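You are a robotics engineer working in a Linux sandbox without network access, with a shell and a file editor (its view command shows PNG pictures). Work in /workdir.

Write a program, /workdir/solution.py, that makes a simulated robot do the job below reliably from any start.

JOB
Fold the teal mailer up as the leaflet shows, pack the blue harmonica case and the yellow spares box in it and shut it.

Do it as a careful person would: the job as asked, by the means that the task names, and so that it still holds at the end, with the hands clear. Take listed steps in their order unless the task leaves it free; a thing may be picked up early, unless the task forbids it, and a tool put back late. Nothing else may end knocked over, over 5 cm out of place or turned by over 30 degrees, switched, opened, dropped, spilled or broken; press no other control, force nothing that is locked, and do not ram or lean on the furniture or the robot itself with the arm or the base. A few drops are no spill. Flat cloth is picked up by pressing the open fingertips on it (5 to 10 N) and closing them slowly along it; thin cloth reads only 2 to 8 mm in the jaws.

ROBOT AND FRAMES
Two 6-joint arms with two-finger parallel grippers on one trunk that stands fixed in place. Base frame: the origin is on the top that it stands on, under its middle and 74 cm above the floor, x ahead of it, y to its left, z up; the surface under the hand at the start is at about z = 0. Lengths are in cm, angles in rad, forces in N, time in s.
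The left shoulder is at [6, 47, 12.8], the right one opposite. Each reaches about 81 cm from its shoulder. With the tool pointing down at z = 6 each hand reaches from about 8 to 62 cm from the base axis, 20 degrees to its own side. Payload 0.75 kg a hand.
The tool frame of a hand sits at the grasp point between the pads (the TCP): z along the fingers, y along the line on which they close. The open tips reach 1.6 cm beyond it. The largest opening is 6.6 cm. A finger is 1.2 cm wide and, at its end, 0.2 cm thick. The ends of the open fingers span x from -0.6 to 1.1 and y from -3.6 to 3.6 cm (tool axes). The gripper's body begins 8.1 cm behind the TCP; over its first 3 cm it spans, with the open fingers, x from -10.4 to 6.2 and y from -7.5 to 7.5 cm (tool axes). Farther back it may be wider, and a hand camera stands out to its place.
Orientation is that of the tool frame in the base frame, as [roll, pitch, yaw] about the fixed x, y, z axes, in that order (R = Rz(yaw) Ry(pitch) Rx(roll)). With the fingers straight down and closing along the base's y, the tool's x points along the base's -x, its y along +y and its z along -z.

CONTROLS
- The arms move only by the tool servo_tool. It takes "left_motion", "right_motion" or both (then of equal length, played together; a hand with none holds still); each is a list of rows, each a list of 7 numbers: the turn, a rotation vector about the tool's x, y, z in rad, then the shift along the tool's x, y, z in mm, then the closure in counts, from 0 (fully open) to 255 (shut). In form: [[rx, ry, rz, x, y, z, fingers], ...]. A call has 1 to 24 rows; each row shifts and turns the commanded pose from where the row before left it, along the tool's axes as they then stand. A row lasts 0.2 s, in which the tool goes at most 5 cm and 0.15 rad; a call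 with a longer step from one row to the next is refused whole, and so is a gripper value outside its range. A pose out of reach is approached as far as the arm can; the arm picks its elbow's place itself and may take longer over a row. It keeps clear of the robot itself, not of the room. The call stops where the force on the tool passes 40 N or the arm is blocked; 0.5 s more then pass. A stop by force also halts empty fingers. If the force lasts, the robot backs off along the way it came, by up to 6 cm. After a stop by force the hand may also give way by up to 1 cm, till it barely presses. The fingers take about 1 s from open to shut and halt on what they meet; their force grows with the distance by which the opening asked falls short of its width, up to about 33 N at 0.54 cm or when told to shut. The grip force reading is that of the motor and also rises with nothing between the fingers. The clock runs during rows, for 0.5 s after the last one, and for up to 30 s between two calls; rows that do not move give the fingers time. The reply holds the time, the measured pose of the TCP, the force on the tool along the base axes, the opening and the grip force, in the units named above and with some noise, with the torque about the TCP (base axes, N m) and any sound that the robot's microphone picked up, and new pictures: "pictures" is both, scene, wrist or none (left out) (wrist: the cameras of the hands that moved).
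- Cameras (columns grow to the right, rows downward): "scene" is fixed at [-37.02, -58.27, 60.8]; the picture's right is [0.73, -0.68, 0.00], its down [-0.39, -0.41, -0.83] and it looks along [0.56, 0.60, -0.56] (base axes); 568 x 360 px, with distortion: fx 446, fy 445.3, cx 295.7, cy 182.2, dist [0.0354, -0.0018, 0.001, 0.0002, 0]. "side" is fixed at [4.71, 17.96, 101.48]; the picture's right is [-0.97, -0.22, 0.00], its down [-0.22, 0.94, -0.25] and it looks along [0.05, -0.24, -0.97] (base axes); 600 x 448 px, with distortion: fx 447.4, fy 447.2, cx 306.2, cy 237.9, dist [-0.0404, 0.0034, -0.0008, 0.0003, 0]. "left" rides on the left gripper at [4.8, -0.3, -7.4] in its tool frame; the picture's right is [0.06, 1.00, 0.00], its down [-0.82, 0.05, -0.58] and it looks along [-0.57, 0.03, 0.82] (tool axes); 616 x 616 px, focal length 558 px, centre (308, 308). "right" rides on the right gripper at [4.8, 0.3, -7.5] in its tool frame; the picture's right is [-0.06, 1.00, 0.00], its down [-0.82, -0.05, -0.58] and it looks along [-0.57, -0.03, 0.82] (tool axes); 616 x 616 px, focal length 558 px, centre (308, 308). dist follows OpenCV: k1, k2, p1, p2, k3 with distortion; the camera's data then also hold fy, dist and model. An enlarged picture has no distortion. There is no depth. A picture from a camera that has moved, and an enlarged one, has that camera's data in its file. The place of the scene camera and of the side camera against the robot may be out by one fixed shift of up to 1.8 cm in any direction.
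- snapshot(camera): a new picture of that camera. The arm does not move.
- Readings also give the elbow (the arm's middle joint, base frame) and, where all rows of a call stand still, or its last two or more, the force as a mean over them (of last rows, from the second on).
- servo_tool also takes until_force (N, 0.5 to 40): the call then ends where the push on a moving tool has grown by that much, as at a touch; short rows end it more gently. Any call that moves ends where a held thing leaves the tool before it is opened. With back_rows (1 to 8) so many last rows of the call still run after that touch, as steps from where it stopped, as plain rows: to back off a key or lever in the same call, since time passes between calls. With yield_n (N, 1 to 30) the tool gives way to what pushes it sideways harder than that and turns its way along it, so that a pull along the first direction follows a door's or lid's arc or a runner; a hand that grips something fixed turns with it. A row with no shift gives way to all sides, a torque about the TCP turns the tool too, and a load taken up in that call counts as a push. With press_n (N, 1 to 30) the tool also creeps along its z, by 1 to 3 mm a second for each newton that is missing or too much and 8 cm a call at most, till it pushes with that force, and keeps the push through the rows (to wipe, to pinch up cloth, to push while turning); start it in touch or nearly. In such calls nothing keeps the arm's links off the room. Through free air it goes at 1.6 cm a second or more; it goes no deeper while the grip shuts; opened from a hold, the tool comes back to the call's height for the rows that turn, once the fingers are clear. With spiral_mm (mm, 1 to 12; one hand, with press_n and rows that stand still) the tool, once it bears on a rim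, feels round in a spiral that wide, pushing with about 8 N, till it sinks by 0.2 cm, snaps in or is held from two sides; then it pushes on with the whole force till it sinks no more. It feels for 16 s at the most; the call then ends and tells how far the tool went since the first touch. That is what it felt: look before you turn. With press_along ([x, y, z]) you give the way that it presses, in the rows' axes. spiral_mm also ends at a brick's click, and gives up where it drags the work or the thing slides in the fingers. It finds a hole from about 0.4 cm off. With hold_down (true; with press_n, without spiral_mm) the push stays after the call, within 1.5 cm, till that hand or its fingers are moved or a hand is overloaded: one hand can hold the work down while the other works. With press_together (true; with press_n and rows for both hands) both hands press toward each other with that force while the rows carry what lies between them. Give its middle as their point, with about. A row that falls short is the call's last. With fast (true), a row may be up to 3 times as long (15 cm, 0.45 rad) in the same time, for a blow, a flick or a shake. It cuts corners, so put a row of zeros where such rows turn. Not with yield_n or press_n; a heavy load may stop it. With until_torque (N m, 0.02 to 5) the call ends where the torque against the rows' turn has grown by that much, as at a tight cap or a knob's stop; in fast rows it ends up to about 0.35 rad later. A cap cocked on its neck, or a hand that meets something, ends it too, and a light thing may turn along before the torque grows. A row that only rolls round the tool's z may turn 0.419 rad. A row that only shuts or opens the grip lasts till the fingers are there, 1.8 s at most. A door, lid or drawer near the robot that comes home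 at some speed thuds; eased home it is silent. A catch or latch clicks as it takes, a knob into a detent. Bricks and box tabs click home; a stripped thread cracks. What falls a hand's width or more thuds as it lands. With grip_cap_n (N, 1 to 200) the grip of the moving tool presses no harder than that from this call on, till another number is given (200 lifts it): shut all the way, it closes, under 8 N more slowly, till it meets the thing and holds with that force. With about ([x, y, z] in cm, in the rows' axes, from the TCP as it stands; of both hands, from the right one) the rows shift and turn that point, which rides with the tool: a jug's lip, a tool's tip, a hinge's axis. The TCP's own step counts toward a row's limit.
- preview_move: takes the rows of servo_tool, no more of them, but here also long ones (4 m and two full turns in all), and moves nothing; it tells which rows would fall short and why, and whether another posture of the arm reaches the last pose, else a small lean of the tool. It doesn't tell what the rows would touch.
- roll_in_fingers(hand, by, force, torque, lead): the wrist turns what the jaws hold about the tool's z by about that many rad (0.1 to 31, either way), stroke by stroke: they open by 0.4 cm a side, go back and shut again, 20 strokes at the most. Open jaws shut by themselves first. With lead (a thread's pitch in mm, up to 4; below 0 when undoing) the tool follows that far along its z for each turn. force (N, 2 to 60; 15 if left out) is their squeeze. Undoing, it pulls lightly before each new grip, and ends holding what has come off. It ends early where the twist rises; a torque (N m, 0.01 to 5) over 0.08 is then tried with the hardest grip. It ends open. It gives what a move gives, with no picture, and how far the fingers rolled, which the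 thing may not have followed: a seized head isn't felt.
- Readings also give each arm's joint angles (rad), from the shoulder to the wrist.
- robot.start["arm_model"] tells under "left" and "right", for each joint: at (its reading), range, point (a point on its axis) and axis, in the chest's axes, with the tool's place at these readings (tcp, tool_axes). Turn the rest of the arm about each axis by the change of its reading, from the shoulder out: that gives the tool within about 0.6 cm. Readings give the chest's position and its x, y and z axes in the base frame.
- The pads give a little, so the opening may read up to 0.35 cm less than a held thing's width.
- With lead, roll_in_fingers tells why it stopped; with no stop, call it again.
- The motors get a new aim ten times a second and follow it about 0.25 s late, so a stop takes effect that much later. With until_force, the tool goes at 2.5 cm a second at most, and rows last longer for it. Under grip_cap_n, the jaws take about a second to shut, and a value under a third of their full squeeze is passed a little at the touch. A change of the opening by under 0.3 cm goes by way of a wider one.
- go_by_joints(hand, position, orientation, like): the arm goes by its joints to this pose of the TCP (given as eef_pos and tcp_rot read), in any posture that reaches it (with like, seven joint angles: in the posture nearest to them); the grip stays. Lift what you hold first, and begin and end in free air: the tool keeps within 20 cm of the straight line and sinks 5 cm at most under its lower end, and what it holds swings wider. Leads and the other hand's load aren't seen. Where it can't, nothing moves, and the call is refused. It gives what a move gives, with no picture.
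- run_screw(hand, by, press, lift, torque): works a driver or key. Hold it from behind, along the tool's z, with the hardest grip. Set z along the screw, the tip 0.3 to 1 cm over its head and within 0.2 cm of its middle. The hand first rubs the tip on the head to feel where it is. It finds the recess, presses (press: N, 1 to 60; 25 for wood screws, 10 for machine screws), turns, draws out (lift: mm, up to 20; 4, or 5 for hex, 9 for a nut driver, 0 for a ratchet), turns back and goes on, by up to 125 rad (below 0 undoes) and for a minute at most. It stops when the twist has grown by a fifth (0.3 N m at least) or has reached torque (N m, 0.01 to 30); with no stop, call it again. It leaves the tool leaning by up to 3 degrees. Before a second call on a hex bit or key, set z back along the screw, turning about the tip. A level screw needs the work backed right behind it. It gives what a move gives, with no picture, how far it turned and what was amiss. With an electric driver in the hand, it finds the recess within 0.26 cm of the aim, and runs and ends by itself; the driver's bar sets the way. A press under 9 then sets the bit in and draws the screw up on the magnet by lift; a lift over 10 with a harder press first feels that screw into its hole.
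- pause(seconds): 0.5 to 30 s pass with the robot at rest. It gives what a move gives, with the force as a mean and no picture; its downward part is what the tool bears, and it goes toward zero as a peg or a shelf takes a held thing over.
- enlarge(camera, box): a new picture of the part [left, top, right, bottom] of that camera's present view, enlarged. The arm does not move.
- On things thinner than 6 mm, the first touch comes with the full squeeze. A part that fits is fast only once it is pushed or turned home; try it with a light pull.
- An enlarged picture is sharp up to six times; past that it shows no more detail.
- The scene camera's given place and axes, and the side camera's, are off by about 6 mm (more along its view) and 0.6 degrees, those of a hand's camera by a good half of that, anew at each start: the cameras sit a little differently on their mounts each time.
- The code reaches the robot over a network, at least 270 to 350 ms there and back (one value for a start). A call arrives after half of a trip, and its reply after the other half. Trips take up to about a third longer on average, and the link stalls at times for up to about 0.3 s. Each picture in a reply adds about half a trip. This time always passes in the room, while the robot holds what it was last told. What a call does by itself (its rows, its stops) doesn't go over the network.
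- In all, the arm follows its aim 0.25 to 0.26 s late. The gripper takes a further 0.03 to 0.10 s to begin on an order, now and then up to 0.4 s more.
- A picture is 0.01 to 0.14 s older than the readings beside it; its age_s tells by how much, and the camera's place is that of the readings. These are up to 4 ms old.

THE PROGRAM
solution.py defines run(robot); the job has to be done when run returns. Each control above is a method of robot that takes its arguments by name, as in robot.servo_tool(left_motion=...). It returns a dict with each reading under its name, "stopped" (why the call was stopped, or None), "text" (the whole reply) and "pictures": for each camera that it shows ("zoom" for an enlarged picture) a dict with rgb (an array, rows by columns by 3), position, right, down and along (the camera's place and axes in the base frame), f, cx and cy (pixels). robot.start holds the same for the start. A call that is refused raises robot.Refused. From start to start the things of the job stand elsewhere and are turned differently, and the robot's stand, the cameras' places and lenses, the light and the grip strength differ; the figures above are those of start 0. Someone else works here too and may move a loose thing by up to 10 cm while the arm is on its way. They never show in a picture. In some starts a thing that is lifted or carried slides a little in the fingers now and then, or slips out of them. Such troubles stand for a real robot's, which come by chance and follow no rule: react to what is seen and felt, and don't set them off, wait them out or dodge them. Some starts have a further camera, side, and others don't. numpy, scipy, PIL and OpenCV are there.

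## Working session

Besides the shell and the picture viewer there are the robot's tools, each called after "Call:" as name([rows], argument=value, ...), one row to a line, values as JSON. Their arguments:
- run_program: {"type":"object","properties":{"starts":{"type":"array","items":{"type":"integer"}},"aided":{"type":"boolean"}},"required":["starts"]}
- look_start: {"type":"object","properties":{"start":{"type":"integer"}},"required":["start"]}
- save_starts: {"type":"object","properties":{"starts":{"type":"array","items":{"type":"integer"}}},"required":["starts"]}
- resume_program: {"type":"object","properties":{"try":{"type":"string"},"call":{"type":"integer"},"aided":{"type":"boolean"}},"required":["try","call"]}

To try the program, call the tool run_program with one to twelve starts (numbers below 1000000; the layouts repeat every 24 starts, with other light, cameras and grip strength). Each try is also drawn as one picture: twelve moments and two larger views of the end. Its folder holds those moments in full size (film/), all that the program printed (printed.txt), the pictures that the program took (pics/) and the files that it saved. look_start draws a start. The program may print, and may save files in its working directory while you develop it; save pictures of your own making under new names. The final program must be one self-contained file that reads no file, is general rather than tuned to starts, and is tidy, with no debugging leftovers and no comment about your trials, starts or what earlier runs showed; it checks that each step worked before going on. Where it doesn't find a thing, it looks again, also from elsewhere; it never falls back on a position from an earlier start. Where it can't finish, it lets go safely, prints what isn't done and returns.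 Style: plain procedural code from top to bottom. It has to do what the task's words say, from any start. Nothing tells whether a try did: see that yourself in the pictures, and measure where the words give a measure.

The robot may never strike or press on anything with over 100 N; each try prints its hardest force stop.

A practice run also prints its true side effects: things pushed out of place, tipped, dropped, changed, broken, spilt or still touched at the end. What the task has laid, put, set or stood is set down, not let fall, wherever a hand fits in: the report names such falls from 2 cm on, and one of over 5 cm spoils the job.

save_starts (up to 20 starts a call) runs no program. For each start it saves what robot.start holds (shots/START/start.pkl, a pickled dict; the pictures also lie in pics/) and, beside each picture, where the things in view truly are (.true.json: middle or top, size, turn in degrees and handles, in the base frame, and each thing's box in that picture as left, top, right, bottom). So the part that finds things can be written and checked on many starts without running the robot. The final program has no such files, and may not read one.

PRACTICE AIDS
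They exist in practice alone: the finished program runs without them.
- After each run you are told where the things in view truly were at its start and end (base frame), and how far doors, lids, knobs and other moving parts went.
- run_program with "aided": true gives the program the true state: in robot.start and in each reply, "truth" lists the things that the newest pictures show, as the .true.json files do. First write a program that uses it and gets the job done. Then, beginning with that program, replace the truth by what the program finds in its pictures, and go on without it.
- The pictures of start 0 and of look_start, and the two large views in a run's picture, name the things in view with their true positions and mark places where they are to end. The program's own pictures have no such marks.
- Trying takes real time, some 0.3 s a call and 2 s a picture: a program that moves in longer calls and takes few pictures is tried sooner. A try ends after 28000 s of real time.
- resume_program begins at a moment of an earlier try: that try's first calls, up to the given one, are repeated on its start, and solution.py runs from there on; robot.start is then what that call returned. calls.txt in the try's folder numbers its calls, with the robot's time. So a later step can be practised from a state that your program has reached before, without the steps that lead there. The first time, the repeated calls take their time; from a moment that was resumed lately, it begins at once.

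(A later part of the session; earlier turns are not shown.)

```bash
cd /workdir && cat dry.py
```

```text
"""dry run of solution.py with an ideal robot: reach and clearances for each call"""
import sys,pickle,json,glob,numpy as np
from scipy.spatial import cKDTree
G={}; exec(open('/workdir/solution.py').read(),G); globals().update({k:v for k,v in G.items() if not k.startswith('__')})
def grid(x,y,s,d=1.1):
    ax=[np.linspace(a,b,max(2,int((b-a)/d)+1)) for a,b in (x,y,s)]
    P=np.stack(np.meshgrid(*ax,indexing='ij'),-1); m=np.ones(P.shape[:3],bool); m[1:-1,1:-1,1:-1]=False
    return P[m]*[1,1,-1]
PARTS={'rail':grid((-2.3,2.3),(-7.5,7.5),(9.2,11.3)),'cam':grid((4.1,6.2),(-1.5,1.5),(8.7,10.5)),'block':np.vstack([grid((-11.7,-6.5),(-2.2,2.2),(11.2,15.3)),grid((-6.5,-2),(-2.2,2.2),(11.5,13))]),'body':grid((-4,2.5),(-3.5,3.5),(11.3,23),1.6)}
def cloud(h,q,w):
    tip,R,pts,_=forward(h,q)
    out={k:tip+v@R.T for k,v in PARTS.items()}
    F=[]
    for s in (3,4,5,6,7,8):
        x0,x1=np.interp(s,[0,6.7,9],[-.2,-2.6,-2.3]),np.interp(s,[0,6.7,9],[.85,2.8,2.3]); y=np.interp(s,[0,4,5.5,7],[.15,1.85,2.4,2.6])
        F+=[[x,g*(w/2+yy),-s] for g in (1,-1) for x in (x0,0,x1) for yy in (0.1*s,y)]
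    out['finger']=tip+np.array(F)@R.T
    d=unit(pts[3]-pts[2]); a=unit(np.cross(d,[0.01,0,1])); b=np.cross(d,a)
    out['fore']=np.array([pts[2]+d*t+3.3*(a*np.cos(k)+b*np.sin(k)) for t in np.arange(0,31,2.) for k in np.arange(0,6.2,.785)])
    return out
def panel_gap(P):
    B,o=box_frame(); P=(P-o)@B; best=(9,'')
    for n,(R,t) in panel_frames(BOX['folds']).items():
        L=(P-t)@R; poly=np.array(PANELS[n][3],np.float32); lo,hi=poly.min(0)-2,poly.max(0)+2
        for p in L[(np.abs(L[:,2])<2)&(L[:,:2]>lo).all(1)&(L[:,:2]<hi).all(1)]:
            d=np.hypot(max(0,-cv2.pointPolygonTest(poly,(float(p[0]),float(p[1])),True)),p[2])
            best=min(best,(d,n))
    return best
class Dry:
    class Refused(Exception): pass
    def __init__(s,n):
        s.start=pickle.load(open(f'/workdir/shots/{n}/start.pkl','rb')); s.t=0
        s.start['truth']=[t for f in glob.glob(f'/workdir/shots/{n}/pics/*.true.json') for t in (lambda d:d if isinstance(d,list) else d.get('things',d.get('truth')))(json.load(open(f)))]
    def reply(s):
        r=dict(clock=round(s.t,1),stopped=None,text='',pictures={})
        for h in HANDS:
            q=ARM[h]['q']-ARM[h]['zero']; p,R=forward(h,q)[:2]
            r.update({h+'_eef_pos':p-TIP*R[:,2],h+'_tcp_rot':Rotation.from_matrix(R).as_euler('xyz'),h+'_joint angles':np.insert(q,2,0),h+'_ft_force':[0,0,0],h+'_width':ARM[h]['aim'][2],h+'_grip_force':0})
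        return r
    def servo_tool(s,**kw):
        n=max(len(v) for v in ROWS.values()); s.t+=0.2*len(kw.get('left_motion') or kw['right_motion'])+0.9; W={}; keep=BOX['folds']
        def low(k,v,lim,what=''):
            if v<lim and (k not in W or v<W[k][0]): W[k]=(v,f'{what}@{i+1}/{n}')
        for i in range(n):
            C={}
            for h in HANDS:
                if ROWS[h]: BOX['folds']=dict(DEV.get('ff',{}).get(tuple(np.round(ROWS[h][i][1][0],4)),BOX['folds']))
            for h in HANDS:
                q,aim,dq=ROWS[h][i] if ROWS[h] else (ARM[h]['q'],ARM[h]['aim'],0)
                C[h]=cloud(h,q,aim[2])
                if not ROWS[h]: continue
                m=np.minimum(q-LOW,HIGH-q); low(h[0]+' limit',m.min(),0.1,f'q{m.argmin()+1}'); low(h[0]+' q5',abs(q[4]),0.25); low(h[0]+' -jump',-dq,-0.4)
                low(h[0]+' -reach',-np.linalg.norm(forward(h,q)[0]-aim[0]),-0.01)
                low(h[0]+' -elbow',-q[2],-2.55)
                for k,P in C[h].items():
                    if k!='finger': low(h[0]+' table',P[:,2].min(),1.2,k)
                    low(h[0]+' mast',(np.hypot(P[:,0]+0.27*np.maximum(P[:,2]-8,0),P[:,1])-np.where(P[:,2]<9,5,2.2)).min(),3,k)
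                    if k!='fore': low(h[0]+' base',(np.hypot(P[:,0]-6,np.abs(P[:,1])-47)-np.where(P[:,2]<3,10.5,7)).min(),3,k)
                    Q=P[(P[:,2]<28)&(P[:,1]<18)&(P[:,1]>-44)]
                    if len(Q): low(h[0]+' leaflet',(40+0.55*Q[:,2]-Q[:,0]).min(),1.5,k)
                    Q=P[(P[:,1]>11)&(P[:,0]<30)]
                    if len(Q) and k!='finger': low(h[0]+' goods',Q[:,2].min()-3.2,1.2,k)
                    d,nm=panel_gap(P)
                    if k!='finger': low(h[0]+' card',d,0.9,k+'-'+nm)
            T=cKDTree(np.vstack(list(C['right'].values())))
            for k,P in C['left'].items(): low('arms',T.query(P)[0].min(),3,k)
        print(f"t={s.t:.0f} {DEV['tag']} "+' '.join(f"{h[0]}q{np.degrees(ARM[h]['q']).round().astype(int)}".replace('  ',' ').replace('  ',' ') for h in HANDS if ROWS[h] and VERB),'; '.join(f'{k} {v:.2f} {w}' for k,(v,w) in W.items())) if W or VERB else 0
        for h in HANDS: ROWS[h].clear()
        BOX['folds']=keep
        return s.reply()
    def __getattr__(s,name): return lambda **kw:s.reply()
ROWS={h:[] for h in HANDS}; VERB='-v' in sys.argv
def nr(h,aim,f=G['command_for']):
    q0=ARM[h]['q']; r=f(h,aim); ROWS[h].append((ARM[h]['q'],aim,np.abs(ARM[h]['q']-q0).max())); return r
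G['command_for']=nr; G['RESUME']=None; DEV.update(dry=True,quiet=True)
tb=G['true_box']; G['true_box']=lambda:tb() if not BOX['place'].any() else None
if __name__=='__main__': run(Dry(int(sys.argv[1])))
def clear(h,a,fingers=False):
    q=inverse(h,*a[:2]); C=cloud(h,q,a[2]); P=np.vstack([v for k,v in C.items() if k!='finger']); T=np.vstack([v for k,v in C.items() if k not in('finger','fore')])
    Q=P[(P[:,1]>11)&(P[:,0]<30)]; L=P[(P[:,2]<28)&(P[:,1]<18)&(P[:,1]>-44)]
    return dict(table=P[:,2].min(),goods=Q[:,2].min()-3.2 if len(Q) else 9,mast=(np.hypot(P[:,0]+0.27*np.maximum(P[:,2]-8,0),P[:,1])-np.where(P[:,2]<9,5,2.2)).min()-1.5,
      base=(np.hypot(T[:,0]-6,np.abs(T[:,1])-47)-np.where(T[:,2]<3,10.5,7)).min()-1.5,leaf=(40+0.55*L[:,2]-L[:,0]).min() if len(L) else 9,card=panel_gap(T)[0],
      q5=(abs(q[4])-0.1)*10,lim=np.minimum(q-LOW,HIGH-q).min()*10,elbow=(2.8-q[2])*10,reach=9-100*np.linalg.norm(forward(h,q)[0]-a[0]))
def worst(*ds): return min((round(float(v),1),k) for d in ds for k,v in d.items())

def clear_at(h,a):
    keep=BOX['folds']; BOX['folds']=DEV.get('ff',{}).get(tuple(np.round(a[0],4)),keep); d=clear(h,a); BOX['folds']=keep; return d
def show(h,aims,other=None):
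    for a in aims:
        d=clear_at(h,a)
        if other is not None: d['arms']=apart(h,a,other)
        print('  ',np.degrees(inverse(h,*a[:2])).round().astype(int),*[f'{k} {v:.1f}' for k,v in d.items() if v<2.5])
def apart(h,a,b):
    return cKDTree(np.vstack(list(cloud(h,inverse(h,*a[:2]),a[2]).values()))).query(np.vstack(list(cloud(OTHER[h],inverse(OTHER[h],*b[:2]),b[2]).values())))[0].min()
def _sdf():
    out={}
    for n,p in PANELS.items():
        poly=np.array(p[3]); lo=poly.min(0)-4; sz=((poly.max(0)+4-lo)*10).astype(int)
        m=np.ones(sz[::-1],np.uint8); cv2.fillPoly(m,[np.round((poly-lo)*10).astype(np.int32)],0); out[n]=(lo,cv2.distanceTransform(m,cv2.DIST_L2,5)/10)
    return out
SDF=_sdf(); _PF={}
def panel_gap(P):
    B,o=box_frame(); P=(P-o)@B; best=(4,''); key=tuple(sorted(BOX['folds'].items()))
    if key not in _PF: _PF[key]=panel_frames(BOX['folds'])
    for n,(R,t) in _PF[key].items():
        L=(P-t)@R; L=L[np.abs(L[:,2])<4]
        if not len(L): continue
        lo,D=SDF[n]; ij=np.clip(((L[:,:2]-lo)*10).astype(int),0,np.array(D.shape[::-1])-1)
        best=min(best,(float(np.hypot(D[ij[:,1],ij[:,0]],L[:,2]).min()),n))
    return best
def search(h,stages,azs,els,rolls,step=(31,16,31),cap=2.2):
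    """stages: functions R -> clearance dict(s). Best bottleneck path over a grid of leans."""
    import itertools
    C=np.array(list(itertools.product(azs,els,rolls))); S=[]; Q=[]
    for f in stages:
        r=[f(lean(*c)) for c in C]; S.append([worst(*x[0]) for x in r]); Q.append(np.array([inverse(h,*x[1][:2]) for x in r]))
    sc=np.array([[min(v,cap) for v,_ in s] for s in S]); cost=np.exp(-2*sc)*300
    D=np.abs(C[:,None]-C[None]); ok=(D<=step).all(2); tot=cost[0]; back=[]
    for k in range(1,len(stages)):
        dq=np.abs(Q[k-1][:,None]-Q[k][None]).max(2)
        M=tot[:,None]+np.where(ok&(dq<1.6),D.sum(2)/60,1e9); back.append(M.argmin(0)); tot=M.min(0)+cost[k]
    i=[int(tot.argmin())]
    for b in back[::-1]: i.insert(0,int(b[i[0]]))
    return [(tuple(int(x) for x in C[j]),S[k][j]) for k,j in enumerate(i)]
def best_hold(h,spots,work,w=0,z=0.35,n=5,azs=None,els=(50,60,70,80,90),rolls=range(-180,180,30)):
    T=cKDTree(np.vstack([hand_points(OTHER[h],inverse(OTHER[h],*a[:2]),a[2]) for a in work])); out=[]; keep=ARM[OTHER[h]].copy()
    ARM[OTHER[h]].update(q=np.array([-1.5,0,1,0,1,0]),aim=(0,0,0))
    C=[(uv,az,el,r) for uv in spots for az in (azs or SIDE[h]*np.arange(60,181,20)) for el in els for r in rolls]
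    A=[aim_at(V(*uv,z),lean(az,el,r),w) for uv,az,el,r in C]; cl=clearances(h,A)
    for c,a,x in zip(C,A,cl):
        if x<-0.3: continue
        d=clear(h,a); d['arms']=T.query(hand_points(h,inverse(h,*a[:2]),w))[0].min()-1
        P=hand_points(h,inverse(h,*a[:2]),w)[:48]; d['fing']=gaps_to_card(P[P[:,2]>z+2.5]).min()+0.7
        out.append((worst(d),c[0],int(c[1]),c[2],c[3]))
    print(*sorted(out)[::-1][:n],sep='\n'); ARM[OTHER[h]].update(keep)

def finger_cloud(a,s0=2.5):
    F=[]
    for s in np.arange(s0,9,0.8):
        x0,x1=np.interp(s,[0,6.7,9],[-.2,-2.6,-2.3]),np.interp(s,[0,6.7,9],[.85,2.8,2.3]); y=np.interp(s,[0,4,5.5,7],[.15,1.85,2.4,2.6])
        F+=[[x*(1 if yy==0 else 0.6),g*(a[2]/2+yy),-s] for g in (1,-1) for x in (x0,0,x1) for yy in (0,y)]
    return a[0]+np.array(F)@a[1].T
def full(h,a,folds,other=None,fing=0.9):
    keep=BOX['folds']; BOX['folds']=folds; d=clear(h,a)
    if fing is not None: d['fing']=panel_gap(finger_cloud(a))[0]+fing
    BOX['folds']=keep
    if other is not None: d['arms']=other.query(hand_points(h,inverse(h,*a[:2]),a[2])[::2],distance_upper_bound=8)[0].min()-1.5
    return d
def tree(h,a): return cKDTree(hand_points(h,inverse(h,*a[:2]),a[2]))
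def tune(h,make,x0,places,other=None,iters=300,sig=12,seed=0,fing=0.9,wj=1.0):
    """make(x) -> list of (aim, folds); other() -> aim of the other hand."""
    rng=np.random.default_rng(seed); T={}
    def cost(x,show=False):
        c=0
        for i,p in enumerate(places):
            BOX['place']=V(*p)
            if i not in T: T[i]=tree(OTHER[h],other()) if other else None
            A=make(x); Q=np.array([inverse(h,*a[:2]) for a,_ in A]); c+=wj*(np.abs(np.diff(Q,axis=0)).max(1)**2).sum()*len(A)/10 if len(A)>1 else 0
            D=[full(h,a,f,T[i],fing) for a,f in A]
            c+=np.mean([sum(30*np.exp(-2*max(v,-2))-min(v+2,0)*3000 for v in d.values()) for d in D])
            if show: print('  ',p,' '.join('%.1f%s'%worst(d) for d in D))
        if show: print('   q',*[np.degrees(q).round().astype(int) for q in Q[[0,len(Q)//2,-1]]])
        return c
    x=np.array(x0,float); c=cost(x)
    for k in range(iters):
        y=x+rng.normal(size=x.shape)*sig*(1-0.75*k/iters)*(rng.random(x.shape)<max(0.25,2/x.size))
        if x.ndim==2 and k%3==0: y=x+rng.normal(size=x.shape[1])*sig*(1-0.75*k/iters)*np.exp(-(np.arange(len(x))-rng.integers(len(x)))**2/2.)[:,None]
        d=cost(y)
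        if d<c: x,c=y,d
    x=(np.round(x/5)*5 if cost(np.round(x/5)*5)<1.15*c else np.round(x)).astype(int); print(round(c,1),x.tolist()); cost(x,True); return x
```

View /workdir/start0/pics/000_side.png

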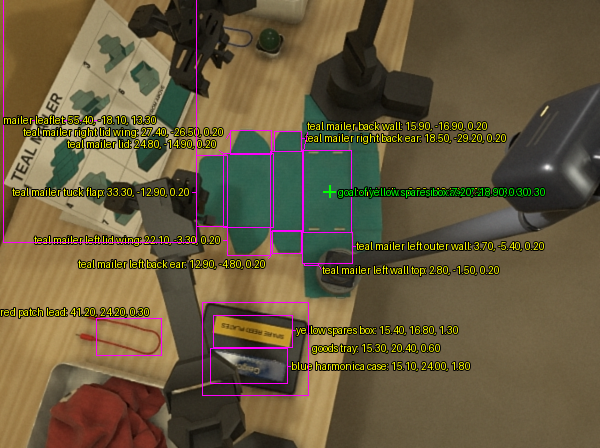

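View /workdir/start0/pics/000_scene.png

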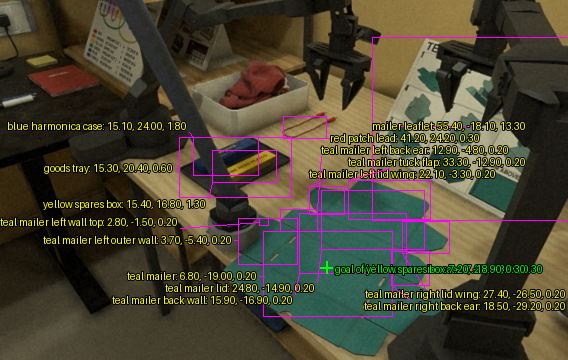

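```bash
cd /workdir && ls runs && cat dev/e9.py && cat shots/9/pics/000_side.true.json | head -c 5000
```

```text
003_start22
004_start2
005_start9
006_start9
007_start9
008_start5
008_start9
009_start9
010_start9
011_start9
012_start9
013_start9
014_start9
015_start9
016_start9
017_start9
018_start9
019_start9
020_start9
021_start9
022_start9
023_start9
024_start9
025_start9
026_start9
027_start9
028_start9
029_start9
def setup(robot):
    true_box()
    for h in HANDS: ARM[h]['zero']=DQ9[h]; take_over(h,OPEN)
    Rh=lean(-90,80,0)
    travel(robot,'left',aim_at(V(9,17,8),lean(90,65,90),OPEN))
    hold(robot,'right',(0,0),Rh)
    BOX['place']=V(9,-16,0)
    move(robot,{'right':[aim_at(V(0,0,0.35),Rh,OPEN,V(0,0,-11))]},speed=5)
    hold(robot,'right',(9.5,-5),Rh); see(robot)
def ear(bw,e,phi,w=0,f=0,out=0):
    folds=F(back=bw,left_back_ear=e); fl=lean(90-phi,0,90); R=panel_frames(folds)['left back ear'][0]@fl
    return at(aim_at(on_panel('left back ear',folds,V(9,12.8,-0.25*abs(f)))-out*R[:,2],R,w,finger=f),folds)
def back_up(robot):
    pry(robot,'left',(9,10),90,5.2,70,90,45)
    R1=lean(90,45,90); f=-np.sign(R1[2,1])
    move(robot,{'left':[aim_at(V(9,16.3,3),R1,3.5,finger=f),aim_at(V(9,16.3,0.5),R1,3.5,finger=f)]},by_joints=True); settle(robot,'left')
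    move(robot,{'left':[aim_at(V(9,14.2,0.5),R1,3.5,finger=f),aim_at(V(9,13.2,1.5),R1,3.5,finger=f),ear(0,50,0,3.5,f),ear(0,55,40,3.5,f)]},speed=3)
    move(robot,{'left':[ear(0,55,40,w,f) for w in (2.5,1.5,0.6)]+[ear(0,55,40)]*3},speed=3)
    travel(robot,'right',aim_at(V(12,-19,7),lean(-60,60,0)))
    move(robot,{'left':[ear(b,55-b/6.5,40) for b in range(5,66,5)]},speed=4); BOX['folds']['back']=65
def carry(robot):
    ROOM['leaflet']=(V(1,0),44.)
    E=lambda b:np.interp(b,[65,90,110,130,150],[0,-15,-32,-45,-50])
    BOX['place']=V(25.5,-18.5,1); BOX['folds'].update({'back':65,'left back ear':45})
    move(robot,{'left':[ear(65,45,40)]+[ear(65,e,40) for e in range(40,-1,-5)],'right':[shifted('right',V(0,-2,6))]},speed=8)
    move(robot,{'left':[ear(x,E(x),40) for x in range(68,161,4)]},speed=5); zoom(robot); robot.pause(seconds=25); zoom(robot)
    move(robot,{'left':[ear(x,E(x),40) for x in range(152,91,-4)]},speed=5)
    move(robot,{'left':[ear(90,-15,40,2.5)]*2+[ear(90,-15,40,2.5,out=5)]},speed=5)
    BOX['folds'].update({'back':78,'left back ear':-6}); BOX['place']+=V(-1.7,1.1,-8); see(robot)
def front_pry(robot):
    hold(robot,'left',(0,12),lean(90,43,0),11)
    pry(robot,'right',(-HALF_U,7.5),180,7.3,70,-90,45); BOX['folds']['front']=23
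def front_up(robot):
    def P(a,h=6.2):
        R=lean(240,65,120)
        return at(aim_at(on_panel('front',{'front':a},V(-HALF_U-h,7,-0.3)),R),F(front=max(a,23)))
    travel(robot,'right',P(30,8.5)); hold(robot,'left',(0,16.6),lean(90,48,0),8); see(robot)
    move(robot,{'right':[P(7,8.3)]},speed=6); settle(robot,'right',within=0.3)
    move(robot,{'right':[P(a) for a in range(10,91,5)]},speed=6); zoom(robot)
    move(robot,{'right':[P(a) for a in range(95,156,5)]},speed=6); zoom(robot); robot.pause(seconds=6); zoom(robot)
    move(robot,{'right':[P(a) for a in range(150,64,-10)]},speed=8); BOX['folds']['front']=78; see(robot)
SWEEP={'left back':[(35,50,-50),(50,45,-30),(65,37,-30),(95,48,-15),(125,57,-30),(155,55,-30)],'right back':[(-35,45,0),(-60,38,-30),(-80,45,-60),(-95,58,-85),(-125,65,-90),(-155,55,-60)],
       'left front':[(180,60,0),(155,55,30),(140,55,30),(125,55,30),(125,55,30),(125,55,30)],'right front':[(-200,45,30),(-200,45,30),(-185,55,30),(-180,65,30),(-155,75,30),(-125,75,30)]}
def sweep_aim(side,wall,e,l=3.9,up=0):
    d=1 if wall=='back' else -1; n=f'{side} {wall} ear'; f=dict(BOX['folds']); f[n]=e
    R=lean(*[np.interp(e,[-25,5,30,60,95,135],c) for c in zip(*SWEEP[f'{side} {wall}'])])
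    return at(aim_at(on_panel(n,f,V(d*(HALF_U+np.interp(e,[-30,10,35,95],[2.3,1.7,1.9,4])),SIDE[side]*(EAR_V+l),-0.5))+V(0,0,up),R),f if e>0 else F())
def sweep(robot,side,wall):
    S=lambda *a,**k:sweep_aim(side,wall,*a,**k)
    travel(robot,side,S(-30))
    move(robot,{side:[S(e) for e in range(-10,131,10)]},speed=6); robot.pause(seconds=3); zoom(robot)
    move(robot,{side:[S(e) for e in range(120,59,-20)]},speed=8); BOX['folds'][f'{side} {wall} ear']=72; see(robot)
def ears(robot):
    travel(robot,'right',sweep_aim('right','back',-30,up=5))
    hold(robot,'left',(0,5),lean(110,63,-100),11,0); see(robot)
    sweep(robot,'right','back'); sweep(robot,'right','front')
def ears2(robot):
    travel(robot,'left',sweep_aim('left','back',-30,up=6)); hold(robot,'right',(0,-5.5),lean(-140,80,180),11,0); see(robot)
    sweep(robot,'left','back'); sweep(robot,'left','front')
def wall_aim(side,al,be,b,el,w,R=None):
    s=SIDE[side]; f=dict(BOX['folds']); f.update({side+' outer':al,side+' top':be/2,side+' inner':be/2})
    R=lean(s*90,el,-s*90); B=np.sign(R[:,1]@V(0,-s,0))
    return at(aim_at(on_panel(side+' inner',f,V(-1,s*(18.3+b),-0.25)),R,w,finger=B),f)
def left_wall(robot):
    h='left'; s=1; W=lambda *a:wall_aim(h,*a)
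    pry(robot,h,(-1,s*18.3),s*90,7.1,70,-s*90,45); BOX['folds'][h+' inner']=21
    move(robot,{h:[aim_at(V(-1,s*27,7),lean(s*90,65,-s*90),OPEN),aim_at(V(-1,s*27,5),lean(s*90,60,-s*90))]}); move(robot,{h:[W(0,8,7.8,60,0)]},speed=5); settle(robot,h,within=0.3)
    move(robot,{h:[W(0,10,6,60,0),W(15,25,4.5,60,0),W(30,30,4,60,0),W(45,35,3.7,60,0),W(60,40,3.5,60,0)]},speed=5); zoom(robot)
    move(robot,{h:[W(75,50,3.5,60,3),W(85,70,3.7,60,OPEN),W(90,90,4,60,OPEN)]},speed=4); zoom(robot)
    move(robot,{h:[W(90,be,4,max(60,be/2),8*cosd(be/2)+0.95) for be in range(100,151,10)]},speed=2); zoom(robot)
    move(robot,{h:[W(90,be,4,max(60,be/2),8*cosd(be/2)+0.95) for be in range(160,181,10)]},speed=2); zoom(robot)
    move(robot,{h:[shifted(h,V(0,0,0),0)]*2}); zoom(robot)
    move(robot,{h:[shifted(h,V(0,0,0),4)]*2}); zoom(robot); zoom(robot,cam='scene')
def nudge_aim(name,a,v,h,R,dv=0):
    d=1 if name=='back' else -1; fo=F(**{name:a})
    return at(aim_at(on_panel(name,fo,V(d*(HALF_U+h),v+dv,-0.4)),R),fo)
def upright(robot):
    h='left'
    move(robot,{h:[shifted(h,V(0,0,0.8),4)]*2}); move(robot,{h:[shifted(h,V(0,0,0),0)]*2},grip_cap_n=5); see(robot)
    A=lambda a:nudge_aim('front',a,-3,6,lean(200,50,170))
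    travel(robot,'right',A(55)); move(robot,{'right':[A(a) for a in (70,80,90,92)]},speed=3); see(robot)
    move(robot,{'right':[A(60)]},speed=5); see(robot)
    Bk=lambda a,dv=0:nudge_aim('back',a,-8.5,6,lean(*[np.interp(a,[60,92],c) for c in ((-88,-75),(23,15),(90,62))]),dv)
    travel(robot,'right',Bk(58,-8)); move(robot,{'right':[Bk(58)]},speed=6); move(robot,{'right':[Bk(a) for a in (70,80,90,92)]},speed=3); see(robot)
    move(robot,{h:[shifted(h,V(0,0,0),0)]*3},grip_cap_n=15); see(robot)
    move(robot,{h:[shifted(h,V(0,0,0),0)]*3},grip_cap_n=200); see(robot)
    move(robot,{'right':[Bk(65),Bk(65,-8)]},speed=5); see(robot)
    move(robot,{h:[shifted(h,V(0,0,0),4)]*2}); see(robot); zoom(robot,cam='scene')
STEPS=[setup,back_up,carry,front_pry,front_up,ears,ears2,left_wall,upright]
{"time_s": 0.0, "things": [{"name": "teal mailer", "centre": [12.3, -14.1, 0.2], "size": [20.6, 11.3, 0.3], "yaw": -93.0, "tilt": 0, "foot_top_z": [0.0, 0.3], "box": [286, 283, 395, 406]}, {"name": "blue harmonica case", "centre": [12.8, 26.3, 1.8], "size": [17.0, 4.0, 2.8], "yaw": -109.0, "tilt": 0, "foot_top_z": [0.4, 3.2], "box": [212, 148, 248, 224]}, {"name": "teal mailer inside", "top": [12.7, -14.2, 0.3], "size": [16.2, 8.6], "yaw": -93.0}, {"name": "yellow spares box", "centre": [6.0, 28.7, 1.3], "size": [16.8, 3.8, 1.8], "yaw": -109.0, "tilt": 0, "foot_top_z": [0.4, 2.2], "box": [181, 158, 215, 233]}, {"name": "teal mailer left lid wing", "centre": [31.2, -3.1, 0.2], "handles": [[32.4, -0.3, 0.2]], "moves": "turns", "axis": [1.0, -0.05, 0.0], "pivot": [31.0, -5.8, 0.2], "now": 0.0, "shut_open": [90.0, 0.0], "box": [364, 226, 407, 268]}, {"name": "teal mailer lid", "centre": [30.7, -15.0, 0.2], "moves": "turns", "axis": [-0.05, -1.0, 0.0], "pivot": [25.2, -14.8, 0.2], "now": -0.0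, "shut_open": [90.0, 0.0], "box": [367, 242, 455, 346]}, {"name": "teal mailer tuck flap", "centre": [39.5, -15.5, 0.2], "handles": [[42.0, -15.6, 0.2]], "moves": "turns", "axis": [-0.05, -1.0, 0.0], "pivot": [36.2, -15.3, 0.2], "now": -0.0, "shut_open": [90.0, 0.0], "box": [412, 233, 454, 300]}, {"name": "teal mailer left back ear", "centre": [22.0, -2.1, 0.2], "handles": [[21.8, -0.1, 0.2]], "moves": "turns", "axis": [1.0, -0.05, 0.0], "pivot": [22.1, -4.6, 0.2], "now": 0.0, "shut_open": [90.0, 0.0], "box": [324, 250, 364, 283]}, {"name": "mailer leaflet", "centre": [55.9, -16.1, 13.3], "size": [42.0, 19.3, 26.5], "yaw": -106.0, "tilt": 0, "foot_top_z": [0.0, 26.5], "box": [430, 62, 629, 339]}, {"name": "teal mailer back wall", "centre": [21.6, -14.6, 0.2], "moves": "turns", "axis": [-0.05, -1.0, 0.0], "pivot": [17.9, -14.4, 0.2], "now": -0.0, "shut_open": [90.0, 0.0], "box": [335, 266, 425, 370]}, {"name": "teal mailer right lid wing", "centre": [30.1, -26.9, 0.2], "handles": [[31.0, -29.9, 0.2]], "moves": "turns", "axis": [-1.0, 0.05, 0.0], "pivot": [30.1, -24.2, 0.2], "now": 0.0, "shut_open": [90.0, 0.0], "box": [423, 332, 476, 356]}, {"name": "teal mailer left outer wall", "centre": [13.0, -0.2, 0.2], "moves": "turns", "axis": [1.0, -0.05, 0.0], "pivot": [12.8, -3.8, 0.2], "now": -0.0, "shut_open": [90.0, 0.0], "box": [267, 254, 334, 313]}, {"name": "teal mailer right back ear", "centre": [20.8, -27.1, 0.2], "handles": [[20.3, -29.0, 0.2]], "moves": "turns", "axis": [-1.0, 0.05, 0.0], "pivot": [21.1, -24.6, 0.2], "now": 0.0, "shut_open": [90.0, 0.0], "box": [395, 350, 434, 393]}, {"name": "teal mailer left wall top", "centre": [13.2, 3.8, 0.2], "moves": "turns", "axis": [1.0, -0.05, 0.0], "pivot": [13.1, 3.5, 0.2], "now": 0.0, "shut_open": [90.0, 0.0], "box": [267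, 253, 313, 282]}, {"name": "teal mailer left inner wall", "centre": [13.4, 7.7, 0.2], "handles": [[13.5, 10.6, 0.2]], "moves": "turns", "axis": [1.0, -0.05, 0.0], "pivot": [13.2, 4.2, 0.2], "now": 0.0, "shut_open": [90.0, 0.0], "box": [250, 227, 311, 279]}, {"name": "red patch lead", "centre": [41.2, 24.2, 0.3], "corners": [[35.6, 26.1, 0.2], [35.4, 22.6, 0.2], [48.6, 21.8, 0.6], [48.6, 26.4, 0.6]], "top_z": 0.6, "box": [315, 108, 373, 150]}]}
```

```bash
cd /workdir && for r in 022 024 026 027 028 029; do echo == $r; grep -E "pry|PRY|see/zoom" runs/$r*/printed.txt | grep -vE "travel|settle" | sed 's/t=None //' | cut -c1-170 | grep -A1 -E "/pry:|PRY" | grep -v '^--' | head -24; done
```

```text
== 022
41 t=106.1 front_pry/pry:485 | r -10.3 7.6 2.1 e 1 1 -1 F -0 3 6 w 6.55 
42 t=107.3 front_pry/pry:486 | r -10.3 7.5 1.2 e 1 0 -0 F -1 -2 13 w 6.50 
43 t=108.6 front_pry/pry:487 | r -9.9 7.6 1.2 e -6 1 -0 F -5 11 1 w 6.61 
44 t=110.5 front_pry/pry:488 | r -10.7 7.6 0.9 e -6 1 -1 F -5 -12 6 w 4.93 
45 t=115.2 front_pry/pry:489 | r -8.1 7.7 5.7 e -2 2 -2 F -1 1 -9 w 0.00 
46 t=116.4 front_pry/pry:492 | r -8.5 7.6 6.5 e -1 1 1 F 1 2 -9 w 5.71 
PRY FAILED
47 see/zoom:445 side box[23.8, -16.8, 0.2] yaw-11 BW=82 LBE=-8
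49 t=119.6 front_pry/pry:485 | r -10.5 7.6 2.4 e -0 1 1 F 0 2 6 w 6.55 
50 t=120.9 front_pry/pry:486 | r -10.5 7.5 1.2 e -0 -0 -0 F -2 -2 11 w 6.55 
51 t=122.2 front_pry/pry:487 | r -10.0 7.5 1.2 e -7 -0 -0 F -6 14 -0 w 6.61 
52 t=124.3 front_pry/pry:488 | r -10.7 7.4 0.9 e -6 -1 -1 F -5 -10 5 w 5.01 
53 t=129.0 front_pry/pry:489 | r -7.9 7.5 5.9 e -0 0 -0 F 0 1 -10 w 0.00 
54 t=130.3 front_pry/pry:492 | r -8.5 7.6 6.4 e -1 1 -0 F 1 1 -8 w 6.24 
PRY FAILED
55 see/zoom:445 side box[24.6, -16.8, 0.2] yaw-9 BW=81 LBE=-8
57 t=133.5 front_pry/pry:485 | r -10.4 7.5 2.3 e 1 0 1 F 0 2 6 w 6.61 
58 t=134.7 front_pry/pry:486 | r -10.4 7.5 1.2 e 0 -0 -0 F -1 1 12 w 6.55 
59 t=136.1 front_pry/pry:487 | r -9.9 7.5 1.2 e -5 -0 -0 F -6 8 3 w 6.61 
60 t=138.2 front_pry/pry:488 | r -10.7 7.5 0.9 e -6 -0 -1 F -3 -1 6 w 4.84 
61 t=142.9 front_pry/pry:489 | r -8.6 7.5 5.8 e -7 -0 -1 F -5 5 -7 w 1.23 
62 t=145.9 front_pry/pry:491
63 t=147.6 front_pry/pry:492 | r -8.3 7.5 6.5 e 1 -0 1 F 1 -1 -8 w 6.61 
=== mark front_pry at call 63
== 024
121 t=297.3 left_wall/pry:485 | l -1.0 22.9 2.3 e -0 -0 1 F -0 -1 5 w 6.61 
122 t=298.6 left_wall/pry:486 | l -1.1 23.0 1.1 e -1 1 -1 F 1 -1 12 w 6.61 
123 t=299.9 left_wall/pry:487 | l -0.9 22.2 1.1 e 1 4 -1 F -10 19 6 w 6.61 
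124 t=301.8 left_wall/pry:488 | l -0.9 22.9 0.9 e 1 3 -1 F 6 -6 0 w 5.18 
125 t=306.5 left_wall/pry:489 | l -0.7 20.7 5.7 e 3 3 -1 F -7 17 -0 w 2.72 
126 t=309.3 left_wall/pry:491
127 t=310.6 left_wall/pry:492 | l -1.2 20.8 6.1 e -2 -1 -1 F 8 -15 -3 w 6.58 
== 026
== 027
46 t=92.7 front_pry/pry:485 | r -10.6 6.8 4.2 e -1 -2 20 F 0 -0 5 w 6.61 right hand out of reach, approached as far as the arm can: row 1 (row 1: the arm would meet the r
50 t=97.0 front_pry/pry:486 | r -10.6 6.7 4.1 e -2 -3 29 F -1 2 5 w 6.61 right hand out of reach, approached as far as the arm can: row 1 (row 1: the arm would meet the r
51 t=98.3 front_pry/pry:487 | r -10.3 7.9 6.7 e -9 9 54 F -0 1 -8 w 6.61 
52 t=100.2 front_pry/pry:488 | r -11.4 6.9 8.6 e -13 -1 76 F 1 -16 -2 w 3.16 
53 t=104.8 front_pry/pry:489 | r -9.8 7.0 13.6 e -20 0 77 F -0 1 -8 w 0.00 
54 t=106.2 front_pry/pry:492 | r -9.7 7.2 14.2 e -13 2 78 F -0 1 -8 w 5.91 
PRY FAILED
55 see/zoom:445 side box[19.8, -15.1, 0.2] yaw-20 BW=88 LBE=-4 RBE=-16
57 t=109.4 front_pry/pry:485 | r -10.7 6.8 10.1 e -3 -2 79 F -0 2 5 w 6.58 
61 t=115.1 front_pry/pry:486 | r -10.6 6.5 9.1 e -1 -5 79 F -1 2 5 w 6.58 
62 t=116.3 front_pry/pry:487 | r -9.4 6.9 9.1 e -1 -1 79 F -2 15 -1 w 6.58 
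63 t=118.3 front_pry/pry:488 | r -10.2 6.8 8.9 e -0 -2 79 F 0 -14 -1 w 2.83 
64 t=122.9 front_pry/pry:489 | r -8.6 7.3 13.9 e -7 3 80 F 0 1 -9 w 0.00 
65 t=124.2 front_pry/pry:492 | r -9.2 7.3 14.7 e -8 3 83 F 0 -2 -7 w 6.33 
PRY FAILED
66 see/zoom:445 side box[19.8, -15.1, 0.2] yaw-20 BW=88 LBE=-4 RBE=-16
68 t=127.5 front_pry/pry:485 | r -10.5 6.8 10.3 e -1 -2 81 F 0 -2 3 w 6.61 
72 t=132.8 front_pry/pry:486 | r -9.7 6.9 9.3 e 8 -1 81 F -1 4 6 w 6.61 
73 t=134.1 front_pry/pry:487 | r -8.9 7.1 9.4 e 5 1 82 F -1 7 -5 w 6.61 
74 t=136.0 front_pry/pry:488 | r -10.1 7.0 9.4 e -0 -0 84 F 0 -16 -4 w 3.22 
75 t=140.7 front_pry/pry:489 | r -8.7 7.4 14.3 e -8 4 84 F 0 2 -8 w 0.00 
76 t=141.9 front_pry/pry:492 | r -9.2 7.4 15.1 e -8 4 87 F 1 -3 -8 w 5.52 
PRY FAILED
77 see/zoom:445 side box[19.8, -15.1, 0.2] yaw-20 BW=88 LBE=-4 RBE=-15
== 028
49 t=95.4 front_pry/pry:485 | r -10.4 7.1 2.1 e 1 1 -1 F -1 2 7 w 6.61 
50 t=96.6 front_pry/pry:486 | r -10.4 7.0 1.2 e 1 0 0 F -2 0 12 w 6.52 
51 t=97.9 front_pry/pry:487 | r -10.0 7.1 1.2 e -6 1 -0 F -5 16 2 w 6.61 
52 t=100.1 front_pry/pry:488 | r -11.4 7.0 0.7 e -12 -0 -3 F -6 -10 0 w 3.30 
53 t=105.3 front_pry/pry:489 | r -9.0 6.9 5.8 e -12 -1 -1 F -7 0 -6 w 0.28 
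54 t=106.5 front_pry/pry:492 | r -8.3 7.1 6.5 e 1 1 1 F 2 -4 -7 w 6.55 
PRY FAILED
55 see/zoom:445 side box[23.0, -15.5, 0.2] yaw-16 BW=92 FW=23 LBE=3 RBE=-14
57 t=109.7 front_pry/pry:485 | r -10.2 7.0 2.3 e 2 0 1 F -1 2 5 w 6.55 
58 t=111.3 front_pry/pry:486 | r -10.2 7.0 1.2 e 2 -0 -0 F -2 -2 12 w 6.50 
59 t=112.6 front_pry/pry:487 | r -9.7 7.0 1.2 e -4 0 -0 F -2 15 -2 w 6.58 
60 t=114.7 front_pry/pry:488 | r -9.9 7.0 0.8 e 2 0 -2 F -1 -10 4 w 3.08 
61 t=119.4 front_pry/pry:489 | r -7.7 6.7 4.4 e 1 -3 -15 F 1 5 -21 w 0.25 
62 t=121.1 front_pry/pry:492 | r -8.5 7.2 7.0 e -1 2 6 F 1 2 -8 w 6.61 
PRY FAILED
63 see/zoom:445 side box[22.7, -15.7, 0.2] yaw-14 BW=91 FW=32 RBE=-14
== 029
51 t=98.5 front_pry/pry:485 | r -10.3 7.2 2.2 e 2 2 -1 F -1 2 5 w 6.58 
52 t=99.8 front_pry/pry:486 | r -10.3 7.1 1.2 e 1 1 0 F -2 -1 14 w 6.52 
53 t=101.2 front_pry/pry:487 | r -10.2 7.2 1.2 e -9 2 -0 F -12 2 16 w 6.61 
54 t=103.4 front_pry/pry:488 | r -11.1 7.2 0.6 e -9 2 -4 F -10 -7 4 w 3.30 
55 t=108.2 front_pry/pry:489 | r -8.0 7.3 5.8 e -1 3 -1 F -1 1 -10 w 0.00 
56 t=109.4 front_pry/pry:492 | r -8.4 7.3 6.6 e -0 3 2 F 2 6 -8 w 6.55 
PRY FAILED
57 see/zoom:445 side box[26.7, -16.8, 0.2] yaw7 BW=90 FW=15 LBE=-9 LLW=-2 RBE=-15
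59 t=112.8 front_pry/pry:485 | r -10.5 7.0 2.3 e -0 0 1 F -0 1 6 w 6.61 
60 t=114.2 front_pry/pry:486 | r -10.5 6.9 1.2 e -0 -1 -0 F -4 4 17 w 6.55 
61 t=115.4 front_pry/pry:487 | r -9.7 7.1 1.2 e -3 1 0 F -8 -13 12 w 6.61 
62 t=117.4 front_pry/pry:488 | r -10.2 7.1 0.8 e -1 1 -2 F -2 -1 5 w 3.25 
63 t=121.5 front_pry/pry:489 | r -8.7 6.9 4.3 e -9 -1 -17 F 1 3 -16 w 0.36 right hand out of reach, approached as far as the arm can: row 16 (row 16: joint 6 at its end (
64 t=124.3 front_pry/pry:491
65 t=125.5 front_pry/pry:492 | r -8.7 7.3 6.0 e -4 3 -4 F 1 2 -12 w 6.61 right hand out of reach, approached as far as the arm can: row 2 (row 2: joint 6 at its end (1 is
66 see/zoom:445 side box[25.8, -17.1, 0.2] yaw7 BW=89 FW=44 LBE=-9 LLW=-2 RLW=50
103 t=220.5 raise_side/pry:485 | l -1.4 22.8 2.4 e 1 -1 2 F 1 -3 7 w 6.55 
104 t=221.8 raise_side/pry:486 | l -1.5 23.1 1.1 e -0 1 -1 F 1 -3 18 w 6.58 
105 t=223.2 raise_side/pry:487 | l -1.4 22.5 1.1 e 1 7 -1 F -8 25 12 w 6.61 
106 t=225.4 raise_side/pry:488 | l -1.5 23.1 0.9 e 0 5 -1 F 1 -1 2 w 5.32 
107 t=230.2 raise_side/pry:489 | l -1.5 20.5 5.7 e 0 2 -1 F -4 14 0 w 2.30 
108 t=233.1 raise_side/pry:491
109 t=234.9 raise_side/pry:492 | l -1.5 21.0 6.2 e -0 1 -1 F 4 -14 -3 w 6.55 
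118 see/zoom:445 side box[28.4, -29.8, 0.2] yaw10 BW=75 FW=68 LBE=83 LFE=82 LIW=4 LWT=12 L=24 RBE=-11 RFE=-7
```

```bash
cd /workdir && sed 's/t=None //' runs/029*/printed.txt | awk '$1>=72 && $1<=98' | grep -vE "travel|settle" | cut -c1-170; echo; sed 's/t=None //' runs/02[34]*/printed.txt | grep "yaw" | cut -c1-170; python3 - <<'E'
import pickle,glob
L=pickle.load(open(glob.glob('runs/024*/log.pkl')[0],'rb'))
for e in L:
    if e.get('n')==138 and 'r' in e or (e.get('n') in (139,140,141) and e.get('r',{}).get('pictures')):
        for t in e['r'].get('truth',[]):
            if 'mailer' in t['name']: print(e['n'],t['name'],t.get('centre'),t.get('pivot'),t.get('now'),t.get('yaw'))
        break
E
```

```text
72 t=138.5 front_up:544 | r -13.7 8.4 1.2 e 2 4 3 F 0 2 7 w 0.00 
74 t=145.5 front_up:545 | r -3.2 8.4 6.0 e -30 4 30 F -7 -11 4 w 0.00 
75 t=147.8 front_up:545 | r -1.1 9.2 4.3 e -9 12 12 F -16 -11 13 w 0.00 
76 t=151.7 front_up:545
77 front_up/zoom:445 side box[25.8, -16.5, 0.2] yaw8 BW=88 FW=146 LBE=-9 LFE=-21 RFE=-21 RLW=50
78 t=154.8 front_up:546 | r -7.8 7.9 5.9 e 2 -1 0 F 4 14 -2 w 0.00 
79 see/zoom:445 side box[25.8, -16.5, 0.2] yaw8 BW=88 FW=84 LBE=-9 LFE=-7 RFE=-7 RLW=50
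83 t=173.2 left_ears:561 | r -1.0 -6.3 1.1 e -2 2 -1 F 1 2 8 w 1.99 
84 t=176.1 left_ears:562 | r -0.8 -6.3 0.3 e -0 2 -0 F 1 -3 18 w 6.52 
85 see/zoom:445 side box[25.5, -16.3, 0.2] yaw8 BW=64 FW=80 LBE=-9 RBE=-11 RFE=-7 RLW=42
87 t=183.9 left_ears/sweep:556 | l 5.1 7.0 4.2 e 0 1 -1 F -5 19 1 w 0.00 
88 t=186.7 left_ears/sweep:556
89 sweep/zoom:445 side box[25.5, -16.3, 0.2] yaw8 BW=64 FW=80 LBE=147 LFE=-7 L=25 RBE=-11 RFE=-7
90 t=189.8 left_ears/sweep:557 | l 4.0 12.3 3.8 e -0 -0 -1 F 8 -15 -5 w 0.00 
91 see/zoom:445 side box[25.5, -16.3, 0.2] yaw8 BW=64 FW=80 LBE=84 LFE=-7 RBE=-11 RFE=-7
93 t=199.3 left_ears/sweep:556 | l -3.7 7.0 4.1 e 2 1 1 F -2 19 -1 w 0.00 
94 t=202.2 left_ears/sweep:556
95 sweep/zoom:445 side box[25.5, -16.2, 0.2] yaw8 BW=65 FW=67 LBE=84 LFE=145 RBE=-11 RFE=-7 RLW=41
96 t=205.1 left_ears/sweep:557 | l -3.0 12.3 3.4 e 0 -1 2 F 1 8 2 w 0.00 
97 see/zoom:445 side box[25.5, -16.2, 0.2] yaw8 BW=65 FW=67 LBE=84 LFE=82 RBE=-11 RFE=-7 RLW=41

83 see/zoom:445 side box[26.0, -16.5, 0.2] yaw-6 BW=80 FW=87 LBE=-8 LFE=-12
88 sweep/zoom:445 side box[26.0, -16.5, 0.2] yaw-6 BW=67 FW=87 LBE=-8 LFE=-12 RBE=124 RFE=-12
90 see/zoom:445 side box[26.0, -16.6, 0.2] yaw-6 BW=67 FW=87 LBE=-8 LFE=-12 RBE=71 RFE=-12
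96 sweep/zoom:445 side box[27.9, -15.4, 0.5] yaw2 tilt2 BW=72 FW=105 LBE=-8 LFE=-12 LOW=3 RBE=71 RFE=24 ROW=-5
98 see/zoom:445 side box[28.0, -15.6, 0.2] yaw3 BW=72 FW=88 LBE=-8 LFE=-12 RBE=71 RFE=20
104 see/zoom:445 side box[28.1, -17.8, 0.2] yaw1 BW=74 FW=88 LBE=-8 LFE=-12 LLW=2 RBE=70 RFE=20
109 sweep/zoom:445 side box[28.6, -18.1, 0.2] yaw-1 BW=72 FW=88 LBE=120 LFE=-12 LLW=21 RBE=70 RFE=20
111 see/zoom:445 side box[28.6, -18.1, 0.2] yaw-1 BW=72 FW=88 LBE=68 LFE=-12 LLW=21 RBE=70 RFE=20
116 sweep/zoom:445 side box[28.6, -18.0, 0.2] yaw-1 BW=72 FW=77 LBE=68 LFE=133 LLW=21 RBE=70 RFE=20
118 see/zoom:445 side box[28.6, -18.0, 0.2] yaw-1 BW=72 FW=74 LBE=68 LFE=76 LLW=21 RBE=70 RFE=20
131 left_wall/zoom:445 side box[28.6, -18.1, 0.2] yaw-1 BW=72 FW=74 LBE=68 LFE=76 LIW=19 LLW=21 LOW=38 LWT=56 RBE=70 RFE=20
133 left_wall/zoom:445 side box[28.6, -18.1, 0.2] yaw-1 BW=69 FW=74 LBE=92 LFE=92 LIW=18 LLW=21 LOW=77 LWT=79 RBE=70 RFE=20
135 left_wall/zoom:445 side box[28.6, -18.1, 0.2] yaw-1 BW=71 FW=74 LBE=116 LFE=119 LIW=80 LLW=21 LOW=97 LWT=34 RBE=70 RFE=20
137 left_wall/zoom:445 side box[28.6, -18.1, 0.2] yaw-1 BW=69 FW=74 LBE=89 LFE=89 LIW=116 LLW=21 LOW=90 LWT=32 RBE=70 RFE=20
139 left_wall/zoom:445 side box[28.6, -18.1, 0.2] yaw-1 BW=69 FW=74 LBE=89 LFE=89 LIW=114 LLW=21 LOW=90 LWT=36 RBE=70 RFE=20
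141 left_wall/zoom:445 side box[28.6, -18.1, 0.2] yaw-1 BW=69 FW=74 LBE=89 LFE=89 LIW=112 LLW=21 LOW=89 LWT=37 RBE=70 RFE=20
142 left_wall/zoom:445 scene box[28.6, -18.1, 0.2] yaw-1 BW=69 FW=74 LBE=89 LFE=89 LIW=111 LLW=21 LOW=89 LWT=38 RBE=70 RFE=20
138 teal mailer [28.6, -18.1, 0.2] None None -91.0
138 teal mailer inside None None None -91.0
138 teal mailer left wall top [28.8, -7.9, 7.7] [28.9, -7.7, 7.5] 34.9 None
138 teal mailer left inner wall [28.8, -10.0, 4.9] [28.8, -8.1, 8.0] 114.3 None
138 teal mailer left outer wall [28.9, -7.8, 3.8] [28.9, -7.8, 0.2] 89.6 None
138 teal mailer left front ear [24.6, -8.0, 4.2] [22.2, -8.0, 3.7] 89.4 None
138 teal mailer left back ear [33.4, -8.2, 4.3] [35.8, -8.3, 3.6] 89.4 None
138 teal mailer front wall [21.9, -17.9, 3.6] [22.9, -18.0, 0.2] 73.8 None
138 teal mailer back wall [35.6, -18.3, 3.6] [34.2, -18.3, 0.2] 68.9 None
138 teal mailer right back ear [33.0, -29.1, 4.3] [35.3, -28.3, 3.6] 70.4 None
138 teal mailer right outer wall [28.2, -32.1, 0.2] [28.3, -28.4, 0.2] 0.3 None
138 teal mailer right front ear [22.4, -30.3, 3.8] [21.6, -27.9, 3.7] 19.5 None
138 teal mailer left lid wing [38.3, -6.6, 12.4] [39.1, -9.2, 11.9] 20.6 None
138 teal mailer right wall top [28.1, -36.1, 0.2] [28.1, -35.7, 0.2] 0.7 None
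```

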